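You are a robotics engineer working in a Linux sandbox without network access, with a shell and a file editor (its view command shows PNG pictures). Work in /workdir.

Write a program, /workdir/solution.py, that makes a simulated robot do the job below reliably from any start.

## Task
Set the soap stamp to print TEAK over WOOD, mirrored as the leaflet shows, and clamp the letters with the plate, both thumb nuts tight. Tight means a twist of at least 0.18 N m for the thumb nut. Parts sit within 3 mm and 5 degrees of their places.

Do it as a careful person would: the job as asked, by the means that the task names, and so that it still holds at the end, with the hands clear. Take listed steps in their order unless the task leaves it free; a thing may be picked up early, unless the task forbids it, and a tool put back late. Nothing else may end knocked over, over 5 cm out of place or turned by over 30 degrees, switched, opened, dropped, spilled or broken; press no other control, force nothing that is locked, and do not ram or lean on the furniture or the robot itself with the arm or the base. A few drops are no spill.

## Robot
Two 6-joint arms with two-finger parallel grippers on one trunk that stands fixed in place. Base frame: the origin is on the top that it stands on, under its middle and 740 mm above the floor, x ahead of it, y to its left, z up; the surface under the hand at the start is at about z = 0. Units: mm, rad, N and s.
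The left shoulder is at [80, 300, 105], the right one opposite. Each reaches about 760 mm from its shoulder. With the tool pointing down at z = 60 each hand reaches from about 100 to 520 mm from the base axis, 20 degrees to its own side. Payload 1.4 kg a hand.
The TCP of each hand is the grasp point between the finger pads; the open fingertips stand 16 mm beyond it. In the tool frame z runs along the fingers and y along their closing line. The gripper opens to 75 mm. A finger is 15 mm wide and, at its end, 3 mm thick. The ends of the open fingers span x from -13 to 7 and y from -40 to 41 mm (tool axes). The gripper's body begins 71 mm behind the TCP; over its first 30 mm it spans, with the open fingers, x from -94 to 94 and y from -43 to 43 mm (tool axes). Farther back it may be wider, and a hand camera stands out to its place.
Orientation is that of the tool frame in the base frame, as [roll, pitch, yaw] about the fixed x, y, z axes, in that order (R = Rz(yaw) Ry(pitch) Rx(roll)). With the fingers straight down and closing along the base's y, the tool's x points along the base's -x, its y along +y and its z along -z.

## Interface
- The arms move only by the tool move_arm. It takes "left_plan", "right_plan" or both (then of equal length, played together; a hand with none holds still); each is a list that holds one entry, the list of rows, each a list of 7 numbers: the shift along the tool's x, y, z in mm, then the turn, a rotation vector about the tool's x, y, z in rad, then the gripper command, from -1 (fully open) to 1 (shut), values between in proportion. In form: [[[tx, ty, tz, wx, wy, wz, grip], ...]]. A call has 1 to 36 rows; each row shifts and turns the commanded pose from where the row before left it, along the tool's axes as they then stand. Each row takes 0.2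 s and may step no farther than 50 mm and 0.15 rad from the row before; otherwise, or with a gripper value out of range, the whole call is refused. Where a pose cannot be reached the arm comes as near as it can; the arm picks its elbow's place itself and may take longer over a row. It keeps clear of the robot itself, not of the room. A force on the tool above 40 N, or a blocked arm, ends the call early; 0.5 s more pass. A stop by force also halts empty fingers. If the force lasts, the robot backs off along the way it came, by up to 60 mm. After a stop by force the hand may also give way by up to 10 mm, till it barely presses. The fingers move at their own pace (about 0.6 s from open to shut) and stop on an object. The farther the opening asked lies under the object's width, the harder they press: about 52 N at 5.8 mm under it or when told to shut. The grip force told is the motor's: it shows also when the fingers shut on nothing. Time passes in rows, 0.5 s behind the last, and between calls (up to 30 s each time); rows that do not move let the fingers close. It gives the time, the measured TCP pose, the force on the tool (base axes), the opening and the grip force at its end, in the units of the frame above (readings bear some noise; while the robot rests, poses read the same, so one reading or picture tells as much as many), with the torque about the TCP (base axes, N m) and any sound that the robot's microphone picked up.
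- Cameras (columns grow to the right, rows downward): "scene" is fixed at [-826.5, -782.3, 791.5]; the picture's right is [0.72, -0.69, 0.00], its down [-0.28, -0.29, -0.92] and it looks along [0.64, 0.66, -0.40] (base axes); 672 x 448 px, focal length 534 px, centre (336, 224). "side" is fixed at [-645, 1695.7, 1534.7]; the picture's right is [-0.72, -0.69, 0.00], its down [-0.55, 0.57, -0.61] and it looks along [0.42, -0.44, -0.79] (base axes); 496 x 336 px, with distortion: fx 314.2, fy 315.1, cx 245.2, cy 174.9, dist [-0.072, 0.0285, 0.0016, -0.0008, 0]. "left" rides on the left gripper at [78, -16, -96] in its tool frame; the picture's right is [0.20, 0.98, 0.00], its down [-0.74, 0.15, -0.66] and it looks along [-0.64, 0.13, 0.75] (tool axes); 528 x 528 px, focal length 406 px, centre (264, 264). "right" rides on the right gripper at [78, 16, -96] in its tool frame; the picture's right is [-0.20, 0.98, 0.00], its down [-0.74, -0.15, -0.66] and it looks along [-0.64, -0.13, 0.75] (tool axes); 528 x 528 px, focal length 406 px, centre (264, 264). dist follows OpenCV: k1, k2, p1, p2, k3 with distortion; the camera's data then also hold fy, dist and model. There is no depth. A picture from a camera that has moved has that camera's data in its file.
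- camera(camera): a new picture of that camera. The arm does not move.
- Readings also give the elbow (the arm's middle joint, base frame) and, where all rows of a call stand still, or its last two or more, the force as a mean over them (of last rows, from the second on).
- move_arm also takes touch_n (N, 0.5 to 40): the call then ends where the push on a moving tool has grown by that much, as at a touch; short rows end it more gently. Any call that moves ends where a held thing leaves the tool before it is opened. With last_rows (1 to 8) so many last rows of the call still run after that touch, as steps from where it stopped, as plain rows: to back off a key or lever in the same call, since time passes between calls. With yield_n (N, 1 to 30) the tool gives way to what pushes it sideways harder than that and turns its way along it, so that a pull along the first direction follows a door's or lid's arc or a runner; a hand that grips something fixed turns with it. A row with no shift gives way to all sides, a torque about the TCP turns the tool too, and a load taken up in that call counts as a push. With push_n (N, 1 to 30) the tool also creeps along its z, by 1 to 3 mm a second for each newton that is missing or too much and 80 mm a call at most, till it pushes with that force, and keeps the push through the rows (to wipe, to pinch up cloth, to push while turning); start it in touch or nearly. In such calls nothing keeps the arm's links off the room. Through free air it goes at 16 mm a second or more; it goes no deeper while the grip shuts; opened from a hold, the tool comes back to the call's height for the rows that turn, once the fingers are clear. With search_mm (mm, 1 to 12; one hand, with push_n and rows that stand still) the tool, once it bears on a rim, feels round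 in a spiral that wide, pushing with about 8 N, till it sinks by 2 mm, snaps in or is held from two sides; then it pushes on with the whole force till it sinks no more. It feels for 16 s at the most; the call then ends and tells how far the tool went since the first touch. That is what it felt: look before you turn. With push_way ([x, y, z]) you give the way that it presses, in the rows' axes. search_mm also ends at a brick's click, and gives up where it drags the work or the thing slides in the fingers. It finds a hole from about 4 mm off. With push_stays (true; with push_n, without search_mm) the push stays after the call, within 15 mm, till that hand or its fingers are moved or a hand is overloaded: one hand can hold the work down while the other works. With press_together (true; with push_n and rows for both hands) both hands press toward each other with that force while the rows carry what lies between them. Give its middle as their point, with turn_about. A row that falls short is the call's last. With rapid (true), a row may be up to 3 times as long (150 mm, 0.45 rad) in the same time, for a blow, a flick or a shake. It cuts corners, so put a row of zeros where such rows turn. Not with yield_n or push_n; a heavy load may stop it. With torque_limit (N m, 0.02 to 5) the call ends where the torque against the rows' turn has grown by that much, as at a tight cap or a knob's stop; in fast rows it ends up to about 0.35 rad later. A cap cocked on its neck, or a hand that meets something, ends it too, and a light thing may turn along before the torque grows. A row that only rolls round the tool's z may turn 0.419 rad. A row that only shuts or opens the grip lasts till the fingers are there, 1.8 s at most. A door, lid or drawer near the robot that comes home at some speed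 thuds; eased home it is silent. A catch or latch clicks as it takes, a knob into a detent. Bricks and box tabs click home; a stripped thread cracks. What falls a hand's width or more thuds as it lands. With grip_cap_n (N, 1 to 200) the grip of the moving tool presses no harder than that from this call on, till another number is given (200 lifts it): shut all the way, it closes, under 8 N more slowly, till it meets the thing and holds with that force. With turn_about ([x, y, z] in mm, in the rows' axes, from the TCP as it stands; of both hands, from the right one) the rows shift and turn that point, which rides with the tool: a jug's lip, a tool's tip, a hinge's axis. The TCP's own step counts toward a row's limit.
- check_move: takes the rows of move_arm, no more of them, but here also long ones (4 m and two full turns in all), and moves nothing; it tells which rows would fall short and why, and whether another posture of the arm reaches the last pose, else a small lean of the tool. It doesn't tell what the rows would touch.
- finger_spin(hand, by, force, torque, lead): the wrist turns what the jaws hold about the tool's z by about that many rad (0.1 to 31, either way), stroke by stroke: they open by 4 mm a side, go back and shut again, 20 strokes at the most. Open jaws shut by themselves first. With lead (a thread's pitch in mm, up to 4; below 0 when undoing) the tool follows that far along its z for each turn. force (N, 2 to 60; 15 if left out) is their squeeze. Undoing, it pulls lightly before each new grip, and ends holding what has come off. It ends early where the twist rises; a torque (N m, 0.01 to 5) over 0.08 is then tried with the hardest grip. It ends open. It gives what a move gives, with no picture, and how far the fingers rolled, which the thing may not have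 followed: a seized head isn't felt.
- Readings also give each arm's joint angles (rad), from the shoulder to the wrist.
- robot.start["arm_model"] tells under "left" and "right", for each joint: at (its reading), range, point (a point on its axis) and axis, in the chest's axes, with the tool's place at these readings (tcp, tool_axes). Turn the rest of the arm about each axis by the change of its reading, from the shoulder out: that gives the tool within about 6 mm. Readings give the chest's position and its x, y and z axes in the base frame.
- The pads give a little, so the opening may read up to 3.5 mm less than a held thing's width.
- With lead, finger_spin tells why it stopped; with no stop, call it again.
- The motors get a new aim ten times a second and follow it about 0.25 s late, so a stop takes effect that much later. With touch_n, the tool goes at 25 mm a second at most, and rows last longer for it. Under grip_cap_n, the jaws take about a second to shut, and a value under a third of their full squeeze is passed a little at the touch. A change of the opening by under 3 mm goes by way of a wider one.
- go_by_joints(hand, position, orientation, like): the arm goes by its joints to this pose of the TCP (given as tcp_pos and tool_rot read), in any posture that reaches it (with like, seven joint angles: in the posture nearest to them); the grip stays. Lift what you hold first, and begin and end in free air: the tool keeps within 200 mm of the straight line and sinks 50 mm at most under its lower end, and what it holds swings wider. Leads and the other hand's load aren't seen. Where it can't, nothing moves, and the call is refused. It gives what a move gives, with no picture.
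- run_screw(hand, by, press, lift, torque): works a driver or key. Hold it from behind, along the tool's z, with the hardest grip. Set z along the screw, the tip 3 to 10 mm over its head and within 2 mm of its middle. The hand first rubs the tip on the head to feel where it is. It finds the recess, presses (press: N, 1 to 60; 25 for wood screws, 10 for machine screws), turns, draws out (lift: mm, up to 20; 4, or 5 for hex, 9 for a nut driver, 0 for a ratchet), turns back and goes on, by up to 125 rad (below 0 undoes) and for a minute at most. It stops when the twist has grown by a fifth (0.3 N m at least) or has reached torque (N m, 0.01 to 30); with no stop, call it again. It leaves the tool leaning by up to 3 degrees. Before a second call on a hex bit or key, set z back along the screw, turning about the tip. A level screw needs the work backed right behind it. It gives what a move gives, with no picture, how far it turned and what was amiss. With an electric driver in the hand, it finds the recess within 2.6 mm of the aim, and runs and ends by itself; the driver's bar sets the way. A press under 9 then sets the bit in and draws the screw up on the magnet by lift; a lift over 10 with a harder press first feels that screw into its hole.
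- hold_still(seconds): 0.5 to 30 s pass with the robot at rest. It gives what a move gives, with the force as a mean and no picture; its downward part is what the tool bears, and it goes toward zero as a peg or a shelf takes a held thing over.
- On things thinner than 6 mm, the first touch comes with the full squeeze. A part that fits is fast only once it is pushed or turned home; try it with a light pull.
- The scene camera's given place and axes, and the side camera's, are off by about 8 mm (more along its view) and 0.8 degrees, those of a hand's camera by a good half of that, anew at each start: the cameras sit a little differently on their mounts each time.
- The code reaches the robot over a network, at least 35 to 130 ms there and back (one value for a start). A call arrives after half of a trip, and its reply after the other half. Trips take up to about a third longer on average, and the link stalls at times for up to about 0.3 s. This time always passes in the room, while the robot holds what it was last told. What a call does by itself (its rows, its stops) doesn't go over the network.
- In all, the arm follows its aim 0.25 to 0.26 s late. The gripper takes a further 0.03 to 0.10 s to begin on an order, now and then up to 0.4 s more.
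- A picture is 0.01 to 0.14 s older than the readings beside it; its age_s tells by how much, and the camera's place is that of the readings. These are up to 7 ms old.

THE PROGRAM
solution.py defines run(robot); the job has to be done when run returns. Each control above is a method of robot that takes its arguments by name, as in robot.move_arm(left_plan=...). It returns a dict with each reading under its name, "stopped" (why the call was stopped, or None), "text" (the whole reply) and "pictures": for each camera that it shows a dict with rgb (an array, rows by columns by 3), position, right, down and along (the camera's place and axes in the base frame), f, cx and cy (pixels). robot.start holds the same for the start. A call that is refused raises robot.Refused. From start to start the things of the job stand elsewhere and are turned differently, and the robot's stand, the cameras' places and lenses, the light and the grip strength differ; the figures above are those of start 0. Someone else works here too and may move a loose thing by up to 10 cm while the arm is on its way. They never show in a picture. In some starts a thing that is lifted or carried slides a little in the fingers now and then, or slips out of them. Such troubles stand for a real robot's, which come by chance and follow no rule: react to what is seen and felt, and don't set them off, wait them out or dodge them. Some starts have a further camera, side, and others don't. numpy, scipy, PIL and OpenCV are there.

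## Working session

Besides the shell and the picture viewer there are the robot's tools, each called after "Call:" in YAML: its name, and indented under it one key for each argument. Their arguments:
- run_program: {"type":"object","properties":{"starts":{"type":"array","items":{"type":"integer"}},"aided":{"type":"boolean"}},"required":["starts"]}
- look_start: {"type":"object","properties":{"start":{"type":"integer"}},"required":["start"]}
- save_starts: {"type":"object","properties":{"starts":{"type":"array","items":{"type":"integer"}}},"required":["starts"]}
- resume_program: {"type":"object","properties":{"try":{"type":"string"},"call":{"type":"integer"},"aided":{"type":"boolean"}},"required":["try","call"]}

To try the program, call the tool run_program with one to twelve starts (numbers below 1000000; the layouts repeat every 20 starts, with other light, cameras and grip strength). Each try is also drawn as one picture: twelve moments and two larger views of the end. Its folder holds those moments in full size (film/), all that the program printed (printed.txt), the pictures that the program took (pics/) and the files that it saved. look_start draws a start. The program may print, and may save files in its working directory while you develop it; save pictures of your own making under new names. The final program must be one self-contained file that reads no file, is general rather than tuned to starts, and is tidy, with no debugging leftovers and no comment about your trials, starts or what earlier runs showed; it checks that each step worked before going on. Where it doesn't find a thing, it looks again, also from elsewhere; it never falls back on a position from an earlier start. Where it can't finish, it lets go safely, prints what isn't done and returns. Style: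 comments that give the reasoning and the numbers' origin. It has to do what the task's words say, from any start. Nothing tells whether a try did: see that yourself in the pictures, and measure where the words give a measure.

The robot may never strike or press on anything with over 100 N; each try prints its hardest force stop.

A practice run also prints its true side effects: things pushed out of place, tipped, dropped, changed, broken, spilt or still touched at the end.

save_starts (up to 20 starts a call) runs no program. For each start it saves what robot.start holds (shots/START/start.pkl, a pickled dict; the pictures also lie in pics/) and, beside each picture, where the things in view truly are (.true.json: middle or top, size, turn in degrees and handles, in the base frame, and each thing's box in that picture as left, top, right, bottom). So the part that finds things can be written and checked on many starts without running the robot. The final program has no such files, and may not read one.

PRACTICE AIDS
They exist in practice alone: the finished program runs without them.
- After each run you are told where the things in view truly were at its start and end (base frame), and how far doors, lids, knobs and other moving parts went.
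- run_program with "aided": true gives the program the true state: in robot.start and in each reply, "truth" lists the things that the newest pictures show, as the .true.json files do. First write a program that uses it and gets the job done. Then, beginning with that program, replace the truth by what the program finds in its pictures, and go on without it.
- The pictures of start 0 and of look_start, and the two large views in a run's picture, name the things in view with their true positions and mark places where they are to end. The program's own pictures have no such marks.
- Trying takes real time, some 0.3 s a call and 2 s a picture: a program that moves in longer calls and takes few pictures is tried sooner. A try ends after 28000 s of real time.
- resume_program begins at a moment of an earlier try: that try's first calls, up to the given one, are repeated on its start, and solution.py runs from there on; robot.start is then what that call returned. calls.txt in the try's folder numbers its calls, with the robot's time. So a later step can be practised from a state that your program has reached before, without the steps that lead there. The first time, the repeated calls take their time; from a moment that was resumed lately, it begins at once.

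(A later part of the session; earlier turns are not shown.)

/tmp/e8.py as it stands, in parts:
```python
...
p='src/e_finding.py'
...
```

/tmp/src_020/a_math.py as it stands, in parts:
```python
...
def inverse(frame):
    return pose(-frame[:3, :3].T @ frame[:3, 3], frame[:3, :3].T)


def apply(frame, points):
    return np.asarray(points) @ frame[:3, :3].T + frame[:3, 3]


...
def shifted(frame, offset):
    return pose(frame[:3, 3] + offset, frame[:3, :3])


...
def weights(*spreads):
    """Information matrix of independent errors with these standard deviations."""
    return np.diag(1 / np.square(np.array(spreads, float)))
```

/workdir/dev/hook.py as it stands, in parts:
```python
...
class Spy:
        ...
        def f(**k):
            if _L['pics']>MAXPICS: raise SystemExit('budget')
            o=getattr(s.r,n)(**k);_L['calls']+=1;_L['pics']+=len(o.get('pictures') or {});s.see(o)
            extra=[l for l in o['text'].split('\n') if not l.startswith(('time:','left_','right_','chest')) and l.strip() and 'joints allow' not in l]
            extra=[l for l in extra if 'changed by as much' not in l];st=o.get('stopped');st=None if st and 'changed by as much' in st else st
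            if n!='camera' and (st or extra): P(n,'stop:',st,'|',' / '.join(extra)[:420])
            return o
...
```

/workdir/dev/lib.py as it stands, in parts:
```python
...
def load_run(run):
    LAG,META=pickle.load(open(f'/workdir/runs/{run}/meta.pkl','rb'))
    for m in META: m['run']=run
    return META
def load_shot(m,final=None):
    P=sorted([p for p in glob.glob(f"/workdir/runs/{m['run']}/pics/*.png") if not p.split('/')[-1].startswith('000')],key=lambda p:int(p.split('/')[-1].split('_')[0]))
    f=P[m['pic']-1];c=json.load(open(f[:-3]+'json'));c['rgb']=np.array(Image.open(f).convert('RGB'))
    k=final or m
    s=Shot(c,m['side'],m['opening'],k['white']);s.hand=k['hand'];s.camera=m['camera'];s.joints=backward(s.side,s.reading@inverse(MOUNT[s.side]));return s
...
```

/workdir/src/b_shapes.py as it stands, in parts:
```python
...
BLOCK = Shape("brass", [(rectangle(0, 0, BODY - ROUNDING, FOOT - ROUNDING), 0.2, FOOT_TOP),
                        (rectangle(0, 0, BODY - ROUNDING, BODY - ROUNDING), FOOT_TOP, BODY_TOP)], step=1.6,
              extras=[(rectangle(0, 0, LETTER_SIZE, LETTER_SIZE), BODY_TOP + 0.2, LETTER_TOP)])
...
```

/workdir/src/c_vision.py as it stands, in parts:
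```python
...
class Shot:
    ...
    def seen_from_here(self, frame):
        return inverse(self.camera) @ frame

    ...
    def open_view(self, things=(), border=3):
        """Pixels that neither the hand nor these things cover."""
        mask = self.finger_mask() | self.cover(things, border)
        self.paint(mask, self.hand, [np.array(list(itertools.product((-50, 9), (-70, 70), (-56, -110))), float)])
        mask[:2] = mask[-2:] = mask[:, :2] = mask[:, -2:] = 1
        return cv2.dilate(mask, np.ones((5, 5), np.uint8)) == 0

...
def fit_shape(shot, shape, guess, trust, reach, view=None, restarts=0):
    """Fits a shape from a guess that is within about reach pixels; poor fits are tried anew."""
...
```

```bash
cd /workdir && cat > /tmp/t7.py <<'E'
def dbg(*a):pass
exec(open('/workdir/dev/lib.py').read())
import os
out=[]
for run in sorted(os.path.basename(p) for p in glob.glob('runs/022_*')):
    M=load_run(run)
    for m in M:
        if m['held']!='brass': continue
        s=load_shot(m,M[-1]);grip=m['grip'];guess=s.hand@inverse(grip)
        view=s.open_view([(s.seen_from_here(f),BLOCK) for c,f,l,ip in m['things'] if c=='brass'])
        to_tool=np.kron(np.eye(2),grip[:3,:3].T);trust=to_tool.T@weights(1.5,1,1,.02,.03,.02)@to_tool
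        down=-s.camera[2,:3];res=[]
        for dz in (0,3,6):
            g=shifted(guess,down*dz);f=fit_shape(s,BLOCK,g,trust,8,view,restarts=3)
            res.append((f.matched,round(f.share,2),(s.hand[:3,:3].T@(apply(f.frame,BLOCK.middle)-apply(guess,BLOCK.middle))).round(1)))
        out.append((run,m['pic'],res))
        if abs(res[0][2]).max()>1.8 or max(r[0] for r in res)>res[0][0]+3: print(run,m['pic'],*res,flush=True)
print(len(out))
E
python3 /tmp/t7.py | sed 's/array//g'
```

```text
022_start80 42 (43, 0.68, ([ 1.4, -1.3,  0. ])) (42, 0.67, ([ 0.4, -1.4,  2.2])) (47, 0.72, ([-1.1, -2.8,  4.3]))
022_start80 63 (13, 0.25, ([0.9, 0.7, 0.2])) (22, 0.35, ([2.4, 1.1, 3.2])) (18, 0.28, ([2.2, 0.8, 5.8]))
022_start80 100 (57, 0.78, ([-0.2, -0.1,  0.3])) (62, 0.83, ([-1.4, -0.4,  2.7])) (61, 0.79, ([-2.5, -0.6,  4.8]))
022_start81 58 (42, 0.89, ([-0.1,  0.2,  0.3])) (53, 0.9, ([-1.3,  0.3,  2.3])) (30, 0.38, ([ 2.8, -0.5,  6.2]))
022_start81 68 (0, 0.0, ([0., 0., 0.])) (0, 0.0, ([ 1.6, -0.7,  2.4])) (5, 0.07, ([ 2.3, -2.4,  5. ]))
022_start81 77 (4, 0.07, ([-0.7, -0.2, -0.1])) (8, 0.11, ([ 0.9, -0.6,  3.1])) (9, 0.12, ([ 1.6, -0.2,  5.7]))
022_start82 47 (14, 0.21, ([0.4, 2. , 0.4])) (20, 0.27, ([0.7, 2.1, 2.7])) (19, 0.26, ([1. , 1.9, 5.2]))
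022_start82 58 (6, 0.13, ([2.3, 0.2, 0.5])) (9, 0.18, ([1.3, 0.3, 3.2])) (23, 0.33, ([-0.6,  3. ,  6.1]))
022_start82 59 (7, 0.15, ([ 1.5, -0.5,  0.3])) (13, 0.2, ([-0. ,  2.7,  3.4])) (13, 0.19, ([-0.5,  2.6,  6. ]))
022_start82 63 (14, 0.25, ([0.4, 2.1, 0.4])) (13, 0.23, ([0.9, 1.9, 3. ])) (16, 0.25, ([0.1, 2. , 5.3]))
022_start82 69 (19, 0.28, ([-1.4,  2.6,  0. ])) (20, 0.28, ([-0.9,  2.5,  2.8])) (18, 0.23, ([0.8, 2.7, 5.4]))
022_start82 75 (49, 0.79, ([ 0.1,  0.1, -0.1])) (56, 0.76, ([-1.3, -0.1,  2.3])) (55, 0.72, ([-2.9, -0.2,  5.1]))
022_start83 32 (17, 0.31, ([2.4, 1.7, 0.8])) (15, 0.26, ([2.2, 1.5, 3.2])) (14, 0.23, ([2.3, 1.2, 5.7]))
022_start83 33 (6, 0.26, ([ 0.5, -0.5,  0.1])) (12, 0.32, ([2.6, 2.8, 3. ])) (16, 0.39, ([1.6, 3. , 5.1]))
022_start83 37 (48, 0.71, ([-0.4, -0.4,  0.2])) (52, 0.75, ([-1.3, -0.6,  2. ])) (27, 0.33, ([ 2. , -0.5,  6.2]))
022_start83 42 (12, 0.24, ([0.3, 1. , 0.4])) (19, 0.29, ([3.3, 1.8, 3.2])) (17, 0.23, ([2.7, 1.6, 5.2]))
022_start83 53 (40, 0.78, ([-0.6, -1.5,  0.4])) (42, 0.68, ([-1.4, -1.7,  1.9])) (46, 0.72, ([-2.3, -1.9,  3.8]))
022_start83 72 (19, 0.37, ([2. , 1.4, 0.6])) (21, 0.34, ([1.9, 1.4, 3. ])) (17, 0.25, ([2.1, 1.4, 5.8]))
022_start83 77 (17, 0.31, ([0.7, 1.5, 0.4])) (19, 0.35, ([-0.5,  1.1,  2.8])) (22, 0.34, ([3. , 1.6, 6.4]))
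022_start83 78 (0, 0.0, ([0., 0., 0.])) (4, 0.22, ([1.3, 0.8, 2.8])) (10, 0.34, ([2.6, 3.5, 5.9]))
022_start83 93 (52, 0.71, ([ 0.9, -1.1, -0.3])) (56, 0.78, ([-0.7, -1.5,  1.8])) (51, 0.69, ([-1.8, -1.7,  4.4]))
022_start88 28 (9, 0.14, ([-1.6,  2.5, -0. ])) (15, 0.2, ([-0.8,  3. ,  2.9])) (14, 0.18, ([-0.1,  3.6,  6.3]))
022_start88 33 (10, 0.19, ([-2.4,  1.5, -0.3])) (8, 0.12, ([1. , 2.1, 3. ])) (7, 0.1, ([1.6, 1.2, 6. ]))
022_start88 34 (4, 0.1, ([-1.7,  2.3, -0.2])) (8, 0.18, ([0.6, 3.1, 2.9])) (10, 0.22, ([1.5, 3.2, 5.5]))
022_start88 44 (2, 0.07, ([0.4, 0.3, 0.2])) (5, 0.15, ([0.5, 1.3, 2.4])) (8, 0.21, ([2. , 2.1, 5.1]))
022_start88 54 (5, 0.07, ([0.2, 0.1, 0.1])) (8, 0.08, ([1.8, 1.7, 2.5])) (10, 0.12, ([0.4, 4.1, 4.4]))
022_start88 55 (6, 0.09, ([ 1. , -1.6, -0. ])) (7, 0.1, ([-0.2,  0.2,  2.5])) (10, 0.13, ([2.1, 0.4, 5.4]))
022_start88 64 (61, 0.77, ([ 0.2, -0.2,  0. ])) (64, 0.81, ([-1.4, -0.4,  2.8])) (65, 0.82, ([-2.3, -0.6,  4.6]))
022_start89 28 (35, 0.8, ([ 0.4,  0.3, -0.2])) (39, 0.87, ([-1. , -0. ,  2.4])) (37, 0.8, ([-2.3, -0.2,  4.8]))
022_start89 62 (44, 0.96, ([-0.3, -0.2,  0.1])) (44, 0.98, ([-1.7, -0.7,  2.6])) (48, 0.71, ([-3. , -1. ,  4.8]))
022_start89 76 (14, 0.26, ([-2.2,  2. , -0.3])) (7, 0.11, ([1.1, 2.2, 3. ])) (9, 0.15, ([2.5, 2.2, 5.8]))
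022_start89 88 (12, 0.24, ([ 2.2, -0.2,  0.9])) (12, 0.24, ([ 1.3, -0.2,  2.2])) (9, 0.14, ([6.9, 0.9, 5.8]))
022_start89 97 (17, 0.37, ([-2.9,  1. , -0.8])) (21, 0.38, ([-1.3,  1.5,  2.9])) (24, 0.38, ([-0.6,  1.7,  6.2]))
022_start89 101 (12, 0.34, ([-2. ,  0.1, -0.3])) (8, 0.2, ([-0.5, -0.1,  2.8])) (8, 0.18, ([-0.3, -0. ,  5.8]))
022_start89 107 (11, 0.31, ([-1.3,  0. , -0.2])) (12, 0.27, ([-0.1,  1.8,  3. ])) (16, 0.32, ([1., 2., 6.]))
022_start89 112 (48, 0.66, ([ 0.2,  0.2, -0.2])) (55, 0.73, ([-1.2,  0. ,  2.3])) (55, 0.73, ([-2.6, -0.1,  4.9]))
022_start89 118 (2, 0.04, ([ 0.,  0., -0.])) (4, 0.07, ([2.1, 0.4, 2.6])) (7, 0.09, ([4.4, 1.6, 5.1]))
022_start89 126 (10, 0.28, ([-1.8, -0.2, -0.5])) (9, 0.23, ([-2.2, -0.2,  2.7])) (19, 0.33, ([ 2.5, -0.3,  6.9]))
022_start89 127 (15, 0.5, ([-2.6, -0.5, -0.8])) (15, 0.31, ([ 1.7, -0.4,  3.3])) (18, 0.34, ([ 2.1, -0.6,  6.3]))
022_start89 128 (10, 0.29, ([-1.8, -0.9, -0.3])) (13, 0.27, ([ 0.7, -1.4,  2.8])) (19, 0.33, ([ 2.5, -1.3,  6.5]))
022_start89 130 (12, 0.4, ([-1. , -1.7, -0.6])) (19, 0.32, ([ 3.6, -1.8,  3.3])) (20, 0.32, ([ 2.8, -2. ,  5.8]))
022_start89 131 (14, 0.47, ([-1.5, -1.2, -0.5])) (22, 0.4, ([ 3.4, -1.3,  3.6])) (17, 0.27, ([ 2.8, -1.4,  6.2]))
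022_start89 132 (13, 0.34, ([ 0.5, -1. ,  0.2])) (25, 0.37, ([ 2.7, -1.4,  3. ])) (24, 0.34, ([ 2.8, -1.3,  6.5]))
022_start89 133 (11, 0.38, ([-2.2, -0.9, -0.6])) (19, 0.37, ([-0.2, -1.1,  2.6])) (13, 0.25, ([ 0.9, -0.8,  6.2]))
022_start89 134 (11, 0.3, ([-2.4, -0.9, -0.4])) (12, 0.21, ([-0.1, -1.7,  3. ])) (12, 0.19, ([-0.4, -1.7,  5.9]))
022_start89 137 (36, 0.69, ([2.5, 0.6, 1. ])) (39, 0.75, ([0.9, 0. , 4. ])) (45, 0.87, ([-0.3, -0.4,  6.2]))
022_start89 138 (40, 0.77, ([-0.3, -0.4,  0.7])) (45, 0.87, ([-1.7, -0.7,  3.2])) (50, 0.91, ([-2.2, -0.8,  5.8]))
022_start89 139 (41, 0.76, ([0. , 0.8, 0.4])) (47, 0.87, ([-1.3,  0.5,  2.9])) (39, 0.8, ([-3.4,  0.5,  5.1]))
022_start89 141 (44, 0.83, ([1.1, 0.4, 0.8])) (47, 0.82, ([-0.2,  0.1,  3.2])) (52, 0.74, ([-1.4, -0.1,  5.5]))
022_start89 142 (39, 0.74, ([-0.4, -0.2,  0.6])) (49, 0.77, ([-1.9, -0.6,  2.8])) (53, 0.76, ([-2.8, -0.7,  5. ]))
022_start89 143 (45, 0.83, ([-0.5, -0.2,  0.8])) (48, 0.91, ([-1.7, -0.5,  3.1])) (50, 0.91, ([-2.9, -0.7,  5.2]))
022_start89 148 (53, 0.85, ([ 1.1, -0.8,  0.1])) (54, 0.72, ([-0.3, -1. ,  2.6])) (58, 0.74, ([-1.4, -1.2,  4.7]))
022_start90 60 (45, 0.67, ([-0.1, -1.1, -0.1])) (54, 0.74, ([-1.3, -1.3,  2.2])) (52, 0.69, ([-2.6, -1.6,  4.6]))
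022_start90 70 (0, 0.0, ([0., 0., 0.])) (0, 0.0, ([0.3, 0.1, 3. ])) (4, 0.06, ([ 1.1, -0.4,  6. ]))
022_start90 83 (44, 0.64, ([ 0.9, -0.2,  0.6])) (51, 0.75, ([-0.4, -0.4,  2.9])) (46, 0.63, ([-1.8, -0.6,  5.5]))
022_start91 28 (12, 0.24, ([-0.8,  0.2, -0.1])) (14, 0.3, ([-0.4,  0.7,  3. ])) (16, 0.28, ([-1.6,  1. ,  5.4]))
022_start91 36 (34, 0.72, ([-0.9,  1. , -0.6])) (41, 0.76, ([-2.5,  1. ,  2.1])) (21, 0.36, ([-0.9,  1.2,  6.1]))
022_start91 38 (20, 0.71, ([ 0.3, -0. , -0.5])) (18, 0.64, ([-1.2,  0.6,  2.3])) (24, 0.41, ([4.7, 0.4, 6.4]))
022_start91 42 (19, 0.35, ([-0.2, -0.5, -0.1])) (23, 0.42, ([-1.4, -2. ,  3.2])) (24, 0.39, ([-0.6, -2. ,  6.3]))
022_start91 43 (18, 0.31, ([-0.1, -0.4,  0. ])) (25, 0.39, ([-0.3, -2.3,  3.4])) (27, 0.44, ([-1.9, -1.7,  6. ]))
022_start91 55 (44, 0.6, ([ 1.3,  0.4, -0.5])) (45, 0.61, ([-0.6,  1.2,  2.6])) (48, 0.62, ([-1.7,  0.8,  4.7]))
022_start91 67 (11, 0.16, ([ 0.7, -1.4,  0.2])) (13, 0.22, ([-0.7, -1.7,  3. ])) (15, 0.24, ([-0.9, -1.9,  5.8]))
022_start91 77 (10, 0.28, ([3. , 0. , 1.3])) (9, 0.38, ([-1.3, -0. ,  2.9])) (11, 0.39, ([-2.7, -0. ,  5.2]))
022_start91 82 (21, 0.75, ([-0. , -0.1, -0.3])) (25, 0.78, ([-1.7,  0.8,  2.7])) (15, 0.25, ([ 3.5, -0.1,  6.1]))
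022_start94 34 (18, 0.51, ([ 2.5, -0.3,  0.6])) (16, 0.46, ([ 1.3, -0.6,  3. ])) (18, 0.53, ([-0.4,  0.7,  5.8]))
022_start94 37 (24, 0.46, ([4.4, 0.5, 1.1])) (28, 0.55, ([3.1, 0.1, 3.8])) (28, 0.53, ([ 1.8, -0. ,  6.4]))
022_start94 38 (17, 0.27, ([2.7, 0.1, 0.8])) (20, 0.31, ([ 1.4, -0.1,  3.2])) (19, 0.27, ([-0.1, -0.3,  5.6]))
022_start94 95 (15, 0.28, ([ 0.4, -1.6,  0.2])) (20, 0.38, ([-0.1, -1.3,  2.6])) (18, 0.34, ([-1.2, -1.5,  5.3]))
022_start94 111 (39, 0.78, ([-0.2, -2.4,  0. ])) (43, 0.86, ([-1.1, -2.6,  1.9])) (38, 0.75, ([-2. , -2.6,  4. ]))
022_start95 33 (10, 0.22, ([-2.7,  1.3, -0.4])) (16, 0.29, ([-1.9,  2. ,  2.8])) (9, 0.17, ([-3.5,  1.1,  5.4]))
022_start95 39 (7, 0.28, ([-2.1,  2. , -0.3])) (13, 0.33, ([-0.6,  3.1,  2.7])) (10, 0.24, ([1.4, 3.2, 5.6]))
022_start95 48 (9, 0.21, ([-0.2,  1.6,  0.2])) (9, 0.2, ([-0.6,  1.7,  2.8])) (13, 0.26, ([-0.3,  1.8,  6. ]))
022_start95 49 (6, 0.22, ([-0. ,  0.3,  0. ])) (9, 0.3, ([1.7, 0.4, 3.1])) (10, 0.33, ([0.5, 0.3, 5.5]))
022_start95 54 (11, 0.21, ([-2. ,  0.5, -0.4])) (10, 0.17, ([-0.5,  0. ,  2.7])) (9, 0.12, ([1.9, 0.6, 6.2]))
022_start95 62 (11, 0.25, ([-0.4,  1. , -0. ])) (15, 0.29, ([-0.4,  1.4,  3.2])) (18, 0.35, ([-1.3,  1.1,  5.7]))
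022_start95 63 (8, 0.32, ([0.8, 0.7, 0.2])) (12, 0.41, ([1.3, 0.9, 3. ])) (10, 0.3, ([2.5, 0.8, 6. ]))
022_start95 68 (37, 0.73, ([-0.9,  1. , -0.5])) (33, 0.63, ([-2.5,  0.9,  2.3])) (42, 0.67, ([-3.9,  0.6,  4.6]))
022_start96 62 (11, 0.26, ([-2.4,  0.8, -0.4])) (12, 0.22, ([1.3, 0.6, 2.8])) (7, 0.11, ([1.9, 0.9, 6. ]))
022_start96 88 (48, 0.68, ([-0.6,  0.1, -0.2])) (53, 0.71, ([-1.7, -0.1,  1.8])) (40, 0.53, ([-2.9, -0.2,  4.7]))
292
```

```bash
cd /workdir && for x in "022_start80 255 296" "022_start81 165 186" "020_start57 200 232" "022_start91 263 284"; do set -- $x; echo == $1; awk -F'[c ]' -v a=$2 -v b=$3 '{c=$2+0} c>=a && c<=b' runs/$1/log.txt | grep -v LAG | cut -c1-120; done
```

```text
== 022_start80
[c256 p78 t511]   grip w 13.3 miss [ 1.09 -0.68 -1.2 ] [ 0.05  0.06 -0.06] f [ 0.8 -0.4  1.3]
[c258 p79 t512]   fit hold 0.97 35 [ 0.82 -0.82  0.2 ] [ 0.25  0.   -0.6 ]
[c260 p80 t517]   fit hold 0.76 16 [0.21 0.05 0.07] [-0.05 -0.23 -0.18]
[c260 p80 t517]   fit holder 0.68 72 [-1.8   0.56  0.02] [-0.57 -0.22 -0.43]
[c261 p80 t518]     over [2.96 3.43 3.74] f [-1.39 -2.   -0.61]
[c262 p80 t520]     touch [ 3.18  3.08 -1.96] f [0.23 0.81 9.01]
[c263 p80 t522]     slid [ 2.34  2.04 -1.61] f [0.   1.17 3.01]
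[c264 p80 t528]     down [ 2.13  1.96 -2.79] f [-1.92 -2.57 15.28]
[c266 p80 t535]     slid [ 1.69  1.9  -1.99] f [0.9  2.08 2.92]
[c267 p80 t541]     down [ 1.13  2.38 -2.88] f [-2.93 -2.17 14.69]
[c271 p81 t548]   fit hold 1.00 23 [-0.05  0.    0.28] [ 0.33 -0.25  0.21]
[c271 p81 t548]   fit holder 0.65 69 [-1.1   0.4   0.49] [-0.45 -0.29 -0.51]
[c272 p81 t550]     over [1.72 3.71 4.49] f [ 1.99  1.42 -0.3 ]
[c273 p81 t551]     touch [ 2.87  3.86 -2.35] f [-0.95  0.41 10.31]
[c274 p81 t554]     slid [ 2.8   3.45 -2.  ] f [0.8  2.57 4.82]
[c275 p81 t560]     down [ 2.9   3.63 -2.73] f [-3.21 -2.44 14.5 ]
[c277 p81 t566]     slid [ 1.73  1.7  -2.08] f [1.39 1.9  1.91]
[c278 p81 t573]     down [-0.39  2.42 -3.11] f [-2.79 -3.35 15.09]
[c282 p82 t580]   fit hold 1.00 22 [0.13 0.03 0.14] [0.44 0.03 0.36]
[c282 p82 t580]   fit holder 0.62 64 [-0.36  0.11  0.35] [-0.59 -0.27 -0.56]
[c283 p82 t581]     over [2.66 4.92 2.62] f [-1.69 -1.11 -0.8 ]
[c284 p82 t583]     touch [ 1.8   5.5  -2.08] f [-1.44 -0.92 10.3 ]
[c285 p82 t585]     slid [ 1.83  4.37 -1.22] f [1.69 1.99 2.91]
[c286 p82 t592]     down [ 1.69  4.58 -2.28] f [-1.12 -2.64 12.08]
[c288 p82 t598]     slid [-1.04  1.82 -2.07] f [2.09 2.11 1.51]
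[c289 p82 t605]     down [-1.52  3.02 -2.86] f [-1.8  -3.36 13.78]
[c293 p83 t612]   fit hold 0.86 19 [-0.02  0.23 -0.03] [-0.04 -0.19 -0.11]
[c293 p83 t612]   fit holder 0.78 77 [0.2  0.16 0.51] [-0.64 -0.16 -0.18]
[c294 p83 t613]     over [1.2  3.88 4.19] f [-2.   -1.01  0.39]
[c295 p83 t615]     touch [ 1.73  2.97 -1.82] f [0.82 1.03 6.91]
[c296 p83 t617]     slid [-0.81 -0.41 -3.22] f [-0.7  -0.69 -1.21]
== 022_start81
[c166 p56 t329]   fit hold 0.74 46 [-0.55  0.06  0.56] [ 0.06  0.23 -0.18]
[c168 p57 t334]   fit hold 0.87 52 [0.07 0.36 0.01] [-0.11  0.6   0.18]
[c168 p57 t334]   fit holder 0.71 91 [-0.05  0.52 -0.37] [-0.12 -0.02 -0.01]
[c169 p57 t336]     over [1.44 3.66 4.93] f [-1.3 -1.7 -1. ]
[c170 p57 t338]     touch [ 1.74  4.44 -3.4 ] f [-1.3  -2.31  5.6 ]
[c171 p57 t340]     slid [ 0.42  3.45 -3.5 ] f [1.9  1.99 2.8 ]
[c172 p57 t346]     down [-0.92  3.07 -3.78] f [-0.1  -2.73 14.29]
[c174 p57 t353]     slid [ 0.05  3.16 -3.62] f [2.3  2.19 2.6 ]
[c175 p57 t359]     down [-1.03  2.6  -3.94] f [ 0.8  -2.63 15.89]
[c179 p58 t366]   fit hold 0.89 42 [ 0.05  0.2  -0.32] [0.16 0.34 0.4 ]
[c179 p58 t366]   fit holder 0.70 91 [-1.26  1.47  0.01] [ 0.08 -0.1   0.23]
[c180 p58 t368]     over [2.99 3.78 4.84] f [-0.41 -1.4  -1.1 ]
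[c181 p58 t370]     touch [ 3.14  4.13 -3.32] f [ 0.01 -0.49  4.5 ]
[c182 p58 t372]     slid [ 1.15  0.44 -4.49] f [ 1.61  2.09 -0.11]
[c183 p58 t378]     down [ 1.53  0.33 -9.3 ] f [-0.9  -1.69  3.3 ]
[c184 p58 t382]     straight [ 0.72  0.78 -9.09] f [-1.51 -2.19  1.61]
== 020_start57
[c201 p67 t374]   fit hold 0.88 30 [-0.14  0.62  0.32] [-0.14 -0.94 -0.42]
[c204 p68 t383]   fit hold 0.85 23 [ 0.07  0.21 -0.16] [-0.08 -0.04  0.59]
[c204 p68 t383]   fit holder 0.77 84 [-1.59  0.41  0.28] [-0.92 -0.07 -0.24]
[c205 p68 t384]     over [1.43 3.77 4.09] f [-0.81 -1.48 -1.02]
[c206 p68 t386]     touch [ 2.27  3.82 -4.19] f [1.11 1.1  5.72]
[c207 p68 t388]     slid [ 0.39  3.29 -4.33] f [2.21 1.54 3.42]
[c208 p68 t394]     down [-0.01  2.68 -4.9 ] f [ 0.81 -2.86 16.25]
[c210 p68 t401]     slid [ 0.34  3.2  -4.56] f [1.71 1.14 3.32]
[c211 p68 t407]     down [-0.18  2.61 -5.24] f [ 1.01 -2.68 17.36]
[c215 p69 t414]   fit hold 0.92 23 [ 0.03 -0.07 -0.13] [-0.1   0.13  0.32]
[c215 p69 t414]   fit holder 0.66 69 [-1.95  0.91  0.51] [-0.7  -0.06 -0.37]
[c216 p69 t416]     over [1.79 4.2  5.26] f [-0.1  -1.59 -1.02]
[c217 p69 t417]     touch [ 2.74  3.76 -4.35] f [0.91 0.24 4.6 ]
[c218 p69 t420]     slid [ 0.94  2.8  -4.69] f [1.5  0.76 3.01]
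[c219 p69 t426]     down [ 0.25  2.6  -5.22] f [ 1.31 -2.79 15.37]
[c221 p69 t432]     slid [ 0.49  2.77 -4.81] f [2.9  0.86 2.71]
[c222 p69 t439]     down [ 0.27  2.26 -5.25] f [ 0.72 -2.61 17.37]
[c226 p70 t446]   fit hold 0.88 22 [ 0.1   0.13 -0.2 ] [0.06 0.3  0.08]
[c226 p70 t446]   fit holder 0.69 75 [-2.48  1.12  0.35] [-0.54 -0.08 -0.53]
[c227 p70 t447]     over [4.07 5.26 4.24] f [-1.1  -2.6  -0.52]
[c228 p70 t449]     touch [ 5.1   6.16 -3.67] f [1.61 0.05 5.7 ]
[c229 p70 t452]     slid [ 1.91  0.49 -4.8 ] f [1.2  2.5  0.62]
[c230 p70 t458]     down [ 2.32  0.15 -9.53] f [-1.09 -0.85  4.59]
== 022_start91
[c264 p81 t550]   fit hold 0.71 41 [ 0.09 -0.34  0.9 ] [ 0.99 -0.86  0.02]
[c266 p82 t554]   fit hold 0.75 21 [0.03 0.26 0.29] [ 0.39 -0.15  0.63]
[c266 p82 t554]   fit holder 0.55 60 [ 1.23  2.4  -2.66] [-0.   -0.17  0.18]
[c267 p82 t556]     over [2.05 3.51 4.38] f [-1.41 -0.68 -0.6 ]
[c268 p82 t557]     touch [ 1.91  3.43 -0.88] f [-0.07 -0.6  11.3 ]
[c269 p82 t560]     slid [ 1.07  2.87 -0.37] f [0.52 0.99 3.4 ]
[c270 p82 t566]     down [-1.93  2.85 -1.41] f [ 0.21 -3.3  14.3 ]
[c272 p82 t573]     slid [-1.3   2.44 -0.52] f [2.22 1.18 2.59]
[c273 p82 t579]     down [-2.09  1.71 -1.02] f [-0.5 -3.6 13.4]
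[c277 p83 t586]   fit hold 0.68 26 [ 0.35 -0.07  0.44] [ 0.25 -0.2   0.29]
[c277 p83 t586]   fit holder 0.69 74 [-1.98  1.11  1.02] [-0.94  0.02 -0.02]
[c278 p83 t588]     over [2.62 4.85 5.1 ] f [-1.31 -1.67 -1.03]
[c279 p83 t590]     touch [ 3.42  4.06 -3.73] f [-1.72 -3.12  2.05]
[c280 p83 t592]     slid [ 0.83 -0.05 -3.65] f [2.31 1.38 0.32]
[c281 p83 t598]     down [ 1.61 -1.15 -7.25] f [-0.32 -2.62  7.16]
[c282 p83 t602]     straight [ 1.73 -1.41 -4.75] f [-1.73 -3.22  7.75]
```

```bash
cd /workdir && cat > /tmp/t8.py <<'E'
import glob,re,numpy as np
np.set_printoptions(precision=2,suppress=True)
rows=[]
for f in sorted(glob.glob('runs/02[02]_*/log.txt')+glob.glob('runs/019_*/log.txt')):
    for l in open(f):
        m=re.match(r'\[c(\d+) p(\d+) t\d+\]\s+(over|touch|slid|down|straight) \[(.*?)\] f \[(.*?)\]',l)
        if m:
            v=np.array(m[4].split(),float);F=np.array(m[5].split(),float)
            if m[3]=='touch': t=v,F;n=0
            if m[3]=='slid': s=v,F
            if m[3]=='down':
                rows.append(np.r_[n,t[0][2],t[1][2],s[0][2]-t[0][2],s[1][2],s[0][:2],v[2]-t[0][2],v[:2]]);n+=1
R=np.array(rows);R=R[(R[:,1]<1)]
for n in (0,1):
  for lo,hi in((-9,-1),(-1,0),(0,1),(1,2),(2,3),(3,9)):
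    s=R[(R[:,0]==n)&(R[:,4]>=lo)&(R[:,4]<hi)]
    if len(s): print(n,'slid f',(lo,hi),len(s),'failed',(s[:,7]>-3).sum(),'touch z,f',s[:,1:3].mean(0),'dz',s[:,3].mean().round(2),s[:,3].std().round(2),'xy',s[:,5:7].mean(0),'min',s[:,5:7].min(0))
for lo,hi in((-9,3),(3,5),(5,7),(7,9),(9,11),(11,19)):
    s=R[(R[:,0]==0)&(R[:,2]>=lo)&(R[:,2]<hi)];print('touch f',(lo,hi),len(s),(s[:,7]>-3).sum(),s[:,1].mean().round(2),s[:,4].mean().round(2))
E
python3 /tmp/t8.py
```

```text
0 slid f (-9, -1) 41 failed 4 touch z,f [-2.98  5.  ] dz -0.17 1.06 xy [-0.73 -0.58] min [-2.38 -4.26]
0 slid f (-1, 0) 139 failed 13 touch z,f [-2.95  5.52] dz -0.2 0.72 xy [-0.56 -0.34] min [-3.03 -2.61]
0 slid f (0, 1) 63 failed 11 touch z,f [-2.84  5.66] dz -0.3 0.79 xy [-0.42 -0.34] min [-2.95 -3.63]
0 slid f (1, 2) 25 failed 11 touch z,f [-2.85  5.71] dz 0.03 0.53 xy [0.19 0.77] min [-2.27 -1.98]
0 slid f (2, 3) 10 failed 8 touch z,f [-2.29  7.22] dz 0.48 0.43 xy [-0.2   1.06] min [-2.22 -1.66]
0 slid f (3, 9) 17 failed 15 touch z,f [-2.2   8.71] dz 0.44 0.41 xy [1.21 2.12] min [-1.75 -2.54]
1 slid f (-9, -1) 5 failed 3 touch z,f [-1.59  5.76] dz 0.39 0.48 xy [-3.34 -2.69] min [-5.36 -5.67]
1 slid f (-1, 0) 21 failed 8 touch z,f [-2.65  6.23] dz -0.15 1.27 xy [-0.81 -0.72] min [-5.53 -5.29]
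1 slid f (0, 1) 16 failed 7 touch z,f [-2.43  6.33] dz -0.42 1.02 xy [-0.42 -0.78] min [-4.25 -2.39]
1 slid f (1, 2) 6 failed 6 touch z,f [-2.77  7.84] dz 0.09 0.36 xy [-0.05  0.75] min [-2.81 -3.93]
1 slid f (2, 3) 4 failed 4 touch z,f [-2.65  7.63] dz -0.09 0.3 xy [0.23 2.57] min [-1.3  1.9]
1 slid f (3, 9) 5 failed 4 touch z,f [-2.56  8.55] dz 0.2 0.47 xy [0.43 2.16] min [-0.51  1.18]
touch f (-9, 3) 48 11 -4.21 -0.23
touch f (3, 5) 54 12 -3.43 -0.14
touch f (5, 7) 99 14 -2.8 -0.06
touch f (7, 9) 64 12 -2.1 -0.09
touch f (9, 11) 23 8 -1.61 1.14
touch f (11, 19) 7 5 -0.98 3.08
```

```bash
cd /workdir && wc -l src/*.py && cat build.sh && ls runs | tail -15
```

```text
    89 src/a_math.py
   161 src/b_shapes.py
   255 src/c_vision.py
    45 src/d_kin.py
   239 src/e_finding.py
   272 src/f_bench.py
   240 src/g_arm.py
   249 src/h_plan.py
   342 src/i_job.py
   386 src/j_steps.py
  2278 total
#!/bin/bash
# ./build.sh dev|final
cd /workdir
if [ "$1" = final ]; then cat src/[a-z]_*.py | grep -v '#DBG' > solution.py; else cat src/[a-z]_*.py dev/hook.py $2 > solution.py; fi
python3 -c "
import time;t=time.time()
import solution;print('built',round(time.time()-t,1),'s')"
021_start70
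021_start75
021_start78
022_start80
022_start81
022_start82
022_start83
022_start88
022_start89
022_start90
022_start91
022_start94
022_start95
022_start96
022_start98
```

```bash
cd /workdir && cat src/h_plan.py
```

```text
# ----------------------------------------------------------------------------------------------
# Choosing grips, places to change the grip, and points of view
# ----------------------------------------------------------------------------------------------

STRAIGHT = 18.0         # mm that the hand comes straight along its fingers

# How the hand comes to a grip: turned off it by a skew, how wide open, and with what room to spare.
Approach = collections.namedtuple("Approach", "skew opening room")
# How a thing is to be taken; direct tells whether that grip can bring it to its goal.
Plan = collections.namedtuple("Plan", "arm grip approach direct")


class Grips:
    """The ways to hold a shape: poses of the tool in its frame, and how much each is disliked."""

    def __init__(self, shape, width, yaws, pitches, places):
        """The places are those of the pads' middle, as (aside, height); the first is the best."""
        self.shape, self.width, self.opening = shape, width, width + 13
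        self.points = hand_points(self.opening)
        pitches = sorted({sign * pitch for sign in (-1, 1) for pitch in pitches})
        choices = list(itertools.product(yaws, pitches, places))
        self.places_each = len(places)
        self.dislike = np.array([abs(pitch) / 40 + np.abs(np.subtract(place, places[0])) @ (0.1, 0.2)
                                 for _, pitch, place in choices])
        self.poses = np.array([lying_flat(0, 0, height, yaw * DEG) @ pose(aside * X, turn(pitch * DEG * Y) @ DOWN)
                               @ pose(-PAD) for yaw, pitch, (aside, height) in choices])
        if shape is BLOCK:
            self.poses = np.array([self.clear_of_foot(grip) for grip in self.poses])
        self.standing = np.array([self.can_stand(grip) for grip in self.poses])
        # Where there is no room otherwise, the fingers come less wide, or askew, as a small part turns
        # into line when they close; at the last, their tips may brush the ground.
        skews = sorted(itertools.product((0, -15, 15, -25, 25, -34, 34), [0], (0, -22, 22)), key=norm)[1:] if width < 40 else []
        self.approaches = [Approach(pose(), self.opening, 1.2), Approach(pose(), width + 7, 1.2)]
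        self.approaches += [Approach(turn_about(PAD, np.array(skew) * DEG), width + 16, 1.2) for skew in skews]
        self.approaches += [Approach(pose(), width + 8, room) for room in (-1, -2.5)]

    def clear_of_foot(self, grip):
        """Across its foot a block is wider than its body, so there the fingers keep 7.5 mm off the foot."""
        x, _, z = apply(grip, self.points[:, :3]).T
        gap = np.hypot(np.maximum(np.abs(x) - BODY / 2, 0), np.maximum(z - FOOT_TOP, 0)).min()
        return shifted(grip, np.clip(7.5 - gap, 0, 6) * abs(grip[1, 1]) * Z)

    def over_spot(self, grip, up=Z):
        """The tool's pose, over a spot, that lets the part come to rest with this side up.

        Tilted by over 40 degrees the hand's body would meet the ground. So the part may be let go
        on an edge, leaning by up to 0.7 of the angle at which it would topple the other way.
        """
        shape, rest = self.shape, self.shape.resting(up)
        axis = unit(np.cross((rest @ grip)[:3, 2], -Z))
        sole = np.split(shape.solids[0], 2)[0] - shape.middle
        toppling = np.arctan2((sole @ np.cross(axis, Z)).max(), -sole[0, 2]) if up[2] > 0.9 else 24 * DEG
        lean = np.clip(np.arccos(np.clip(-grip[:3, 2] @ up, -1, 1)) - 38 * DEG, 0, 0.7 * toppling)
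        return shape.grounded(pose(rotation=turn(axis * lean)) @ rest) @ grip

    def can_stand(self, grip):
        return grip[2, 2] < 0.2 and clearance(placed(self.over_spot(grip), self.points)) > 1.2


# The tips go 12 mm down a block, 9 mm down a nut's wheel, across two of its flats, and 2.5 mm past
# the plate's underside, unless it lies on the board.
GRIPS = {BLOCK: Grips(BLOCK, BODY, range(0, 360, 90), (0, 8, 16, 24, 34, 44, 50, 56, 62, 72, 84, 96, 110),
                      [(aside, 25) for aside in (0, -3, 3, -5.5, 5.5)] + [(aside, 17) for aside in (0, -4, 4)]),
         NUT: Grips(NUT, NUT_WIDTH, range(15, 360, 30), (0, 8, 16, 28, 40, 52, 66, 78, 90, 110, 140, 150),
                    [(1.5, 12), (0, 6)]),
         PLATE: Grips(PLATE, PLATE_SIZE[1], (0, 180), (0, 8, 16), [(0, 2.5), (-8, 2.5), (8, 2.5), (0, 6.5)])}


def strain(arm, tools, ways):
    """Cost of coming near the joints' limits at these poses, or on the way in; infinite beyond them.

    Each of the ways makes the poses on the way from the poses at its end.
    """
    margin = np.min([arm.margin(tools)] + [arm.margin(way(tools)) for way in ways], axis=0)
    return np.where((margin > SAFE_MARGIN) & arm.keeps_off_robot(tools), 8 * np.maximum(0.2 - margin, 0), np.inf)


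def drawn_back(tools):
    return tools @ pose(-STRAIGHT * Z)


def moved_by(offset):
    return lambda tools: pose(offset) @ tools


def crowding(room, points, tool, ways, needed=1.2):
    """Cost of the hand's coming near other things at this pose or on the way in."""
    least = np.inf
    for there in [tool] + [way(tool) for way in ways]:
        least = min(least, room(placed(there, points)))
        if least < needed:
            return np.inf
    return 0.4 * max(0, 5 - least)


class Goal:
    """Where a part is to end: frames that are as good as one another, and the way in to them."""

    def __init__(self, frames, ways, opening, steepest, camera_side=np.zeros(3)):
        self.frames, self.ways, self.opening, self.steepest = frames, ways, opening, steepest
        self.camera_side = camera_side      # where the hand's camera should stand, seen from the part

    def costs(self, arm, room, grips):
        """For each of these grips, the cost of the best frame and which one that is."""
        points = hand_points(self.opening)
        tools = np.array(self.frames)[:, None] @ grips
        costs = strain(arm, tools, self.ways) + np.where(-grips[:, 2, 2] > np.cos(self.steepest), 0, np.inf)
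        costs += 0.7 * (norm(self.camera_side) - tools[..., :3, 0] @ self.camera_side)
        best = costs.argmin(0)
        costs = costs.min(0)
        for i in np.flatnonzero(np.isfinite(costs)):
            costs[i] += crowding(room, points, tools[best[i], i], self.ways)
        return costs, best


class Planner:
    """Plans one carry of a thing: to its goal, or to a spot from which that is nearer."""

    CHANGE = 3.0        # the cost of setting a thing down and taking it anew

    def __init__(self, arms, bench, thing, goal):
        self.arms, self.bench, self.thing, self.goal = arms, bench, thing, goal
        self.grips, self.room = GRIPS[thing.shape], bench.obstacles(thing)
        self.finals = {arm: goal.costs(arm, self.room, self.grips.poses)[0] + self.grips.dislike for arm in arms}

    def pick_costs(self, arm, approach):
        frame = self.bench.settled(self.thing)
        tools, points = frame @ self.grips.poses @ approach.skew, hand_points(approach.opening)
        costs = strain(arm, tools, [drawn_back]) + 0.5 * (1 + tools[:, 2, 2]) + np.where(tools[:, 2, 2] < -0.5, 0, np.inf)
        for i in np.flatnonzero(np.isfinite(costs)):
            costs[i] += crowding(self.room, points, tools[i], [drawn_back], approach.room)
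        for side, bad in self.thing.bad_grips:
            alike = np.einsum("nij,ij->n", tools[:, :3, :3], bad[:3, :3]) > 2.9
            costs += 2.5 * alike * (side == arm.side and norm(bad[:3, 3] - frame[:3, 3]) < 50)
        # The more often it has failed, the more the choice is left to chance, so that it differs.
        failures = len(self.thing.bad_grips)
        return costs + np.random.default_rng(failures).uniform(0, 0.6 * failures, len(costs))

    def choose_grip(self):
        """A plan, or None where no hand can take the thing."""
        for approach in self.grips.approaches:
            picks = {arm: self.pick_costs(arm, approach) for arm in self.arms}
            arm = min(self.arms, key=lambda one: (picks[one] + self.finals[one]).min())
            totals = picks[arm] + self.finals[arm]
            if totals.min() > self.CHANGE:
                holds = [hold for one in self.arms for hold in self.holds(one, picks[one] + self.grips.dislike, 30)]
                cost, hold, _ = self.choose_spot(holds)
                if cost + self.CHANGE < totals.min():
                    return Plan(*hold[:2], approach, False)
            if np.isfinite(totals.min()):
                return Plan(arm, self.grips.poses[totals.argmin()], approach, True)
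        return None

    def holds(self, arm, costs, count):
        """So many holds of least cost, as (arm, grip, cost), each with another turn of the tool."""
        best = costs.reshape(-1, self.grips.places_each).argmin(1) + np.arange(0, len(costs), self.grips.places_each)
        return [(arm, self.grips.poses[i], costs[i]) for i in sorted(best, key=costs.item)[:count] if costs[i] < np.inf]

    @staticmethod
    def onward(frames, holds):
        """For a thing at each of these frames, the cost of the best of these holds and the tool's pose in it."""
        if not holds:
            return np.full(len(frames), np.inf), frames
        costs = np.array([strain(arm, frames @ grip, [drawn_back]) + cost for arm, grip, cost in holds])
        return costs.min(0), frames @ np.array([grip for _, grip, _ in holds])[costs.argmin(0)]

    def choose_spot(self, holds):
        """The least cost of setting the thing down from one of these holds, that hold, and the tool's pose."""
        best, grips, spots = (np.inf, None, None), self.grips, self.bench.free_spots(self.thing)
        if not (holds and len(spots)):
            return best
        costs, next_tools = self.onward(spots, [hold for arm in self.arms for hold in self.holds(arm, self.finals[arm], 6)])
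        # Where the goal can't be reached from a spot, a spot near one from which it can is the next best.
        good = np.unique(spots[np.isfinite(costs), :3, 3], axis=0)
        remote = np.linalg.norm(spots[:, None, :3, 3] - good, axis=-1).min(1, initial=900) / 50
        endings = [(grips.over_spot(hold[1]), hold, np.minimum(costs, 3 * self.CHANGE + remote), costs, next_tools)
                   for hold in holds if grips.can_stand(hold[1])]
        if not (self.thing.upright and endings):
            # It may also be laid on its side, turned so that a slanting grip can stand it up.
            sides = [up for up in grips.shape.ups if abs(up[2]) < 0.3]
            nearest = [np.argmin(np.array(sides) @ grip[:3, 2]) for _, grip, _ in holds] if sides else []
            for i in set(nearest):
                lying = grips.shape.resting(sides[i])
                slanting = [0 if stands and clearance(placed(lying @ grip, grips.points)) > 2.5 else np.inf
                            for grip, stands in zip(grips.poses, grips.standing)] + grips.dislike
                costs, next_tools = self.onward(spots @ lying, [hold for arm in self.arms for hold in self.holds(arm, slanting, 4)])
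                endings += [(grips.over_spot(hold[1], sides[i]), hold, costs + 5 * self.CHANGE + remote, costs, next_tools)
                            for hold, side in zip(holds, nearest) if side == i]
        detour = np.linalg.norm(spots[:, :3, 3] - self.goal.frames[0][:3, 3], axis=1) / 400
        ways = [drawn_back, moved_by(15 * Z)]
        totals = np.array([cost + strain(arm, spots @ over_spot, ways) + rest + detour
                           for over_spot, (arm, _, cost), rest, _, _ in endings])
        # Crowding is slow to work out and only adds to the cost, so the cheapest are tried first.
        for flat in np.argsort(totals, axis=None)[:4000]:
            if totals.flat[flat] >= best[0]:
                break
            (over_spot, hold, _, costs, next_tools), i = endings[flat // len(spots)], flat % len(spots)
            total = totals.flat[flat] + crowding(self.room, grips.points, spots[i] @ over_spot, ways)
            if total + costs[i] < np.inf:
                total += crowding(self.room, grips.points, next_tools[i], [drawn_back])
            if total < best[0]:
                best = total, hold, spots[i] @ over_spot
        return best


# Poses of the tool that have the origin in view, a little under the fingertips in the picture.
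VIEWS = {side: np.array([
    pose(rotation=turn(yaw * DEG * Z) @ turn(-tilt * DEG * Y) @ turn(lean * DEG * X) @ DOWN)
    @ pose(-MOUNT[side][:3, 3] - distance * np.array([-np.sin(24 * DEG), 0, np.cos(24 * DEG)]))
    for yaw in range(0, 360, 15) for tilt in (-30, -15, 0, 15, 30, 45) for lean in (-20, 0, 20)
    for distance in (200, 235, 280, 340)]) for side in HANDED}


def choose_view(arms, bench, point, earlier, slants, normal=Z, searching=False):
    """An arm and a pose for a look at a point: close, unlike the earlier poses, and within a range
    of degrees from the normal. Seen from straight above, a flat face may mirror the lamp.

    In a search it is rather the pose that shows most of what has not been searched.
    """
    options = []
    for arm in arms:
        tools = pose(point) @ VIEWS[arm.side]
        cameras = tools @ inverse(arm.hand)
        rays = cameras[:, :3, 3] - point
        slant = np.degrees(np.arccos(np.clip(unit(rays) @ normal, -1, 1)))
        costs = (strain(arm, tools, []) + np.abs(slant - np.clip(slant, *slants)) / 8
                 + 0.25 * np.abs(arm.joints_for(tools) - arm.joints).max(1)
                 + np.where(tools[:, 2, 3] > TRAVEL_HEIGHT + 18, 0, np.inf))
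        costs += -3 * newly_seen(arm, bench, cameras) if searching else np.linalg.norm(rays, axis=1) / 100
        for other in earlier:
            costs += 3 * np.exp(2.5 * (np.einsum("nij,ij->n", tools[:, :3, :3], other[:3, :3]) - 3)
                                - ((tools - other)[:, :3, 3] ** 2).sum(1) / 200 ** 2)
        options += [(costs[i], arm, tools[i]) for i in np.argsort(costs)[:150] if np.isfinite(costs[i])]
    room, points = bench.obstacles(), hand_points(FULL_OPENING)
    for _, arm, tool in sorted(options, key=lambda option: option[0]):
        if (room(placed(tool, points)) > 15
                and not bench.behind_leaflet((tool @ inverse(arm.hand))[:3, 3], point)[0]):
            return arm, tool
    return None, None


def newly_seen(arm, bench, cameras):
    """For each pose of the camera, how many unsearched cells it shows, as a share of the most."""
    rays = cameras[:, None, :3, 3] - bench.cells[bench.wanting > 0]
    shot = arm.open_shot
    pixels = shot.project(np.eye(4), np.einsum("nci,nij->ncj", -rays, cameras[:, :3, :3]).reshape(-1, 3))
    shown = shot.look_up(shot.well_inside(shot.open_view()), pixels).reshape(rays.shape[:2])
    counts = (shown & plain_to_see(rays)).sum(1)
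    return counts / max(counts.max(), 1)
```

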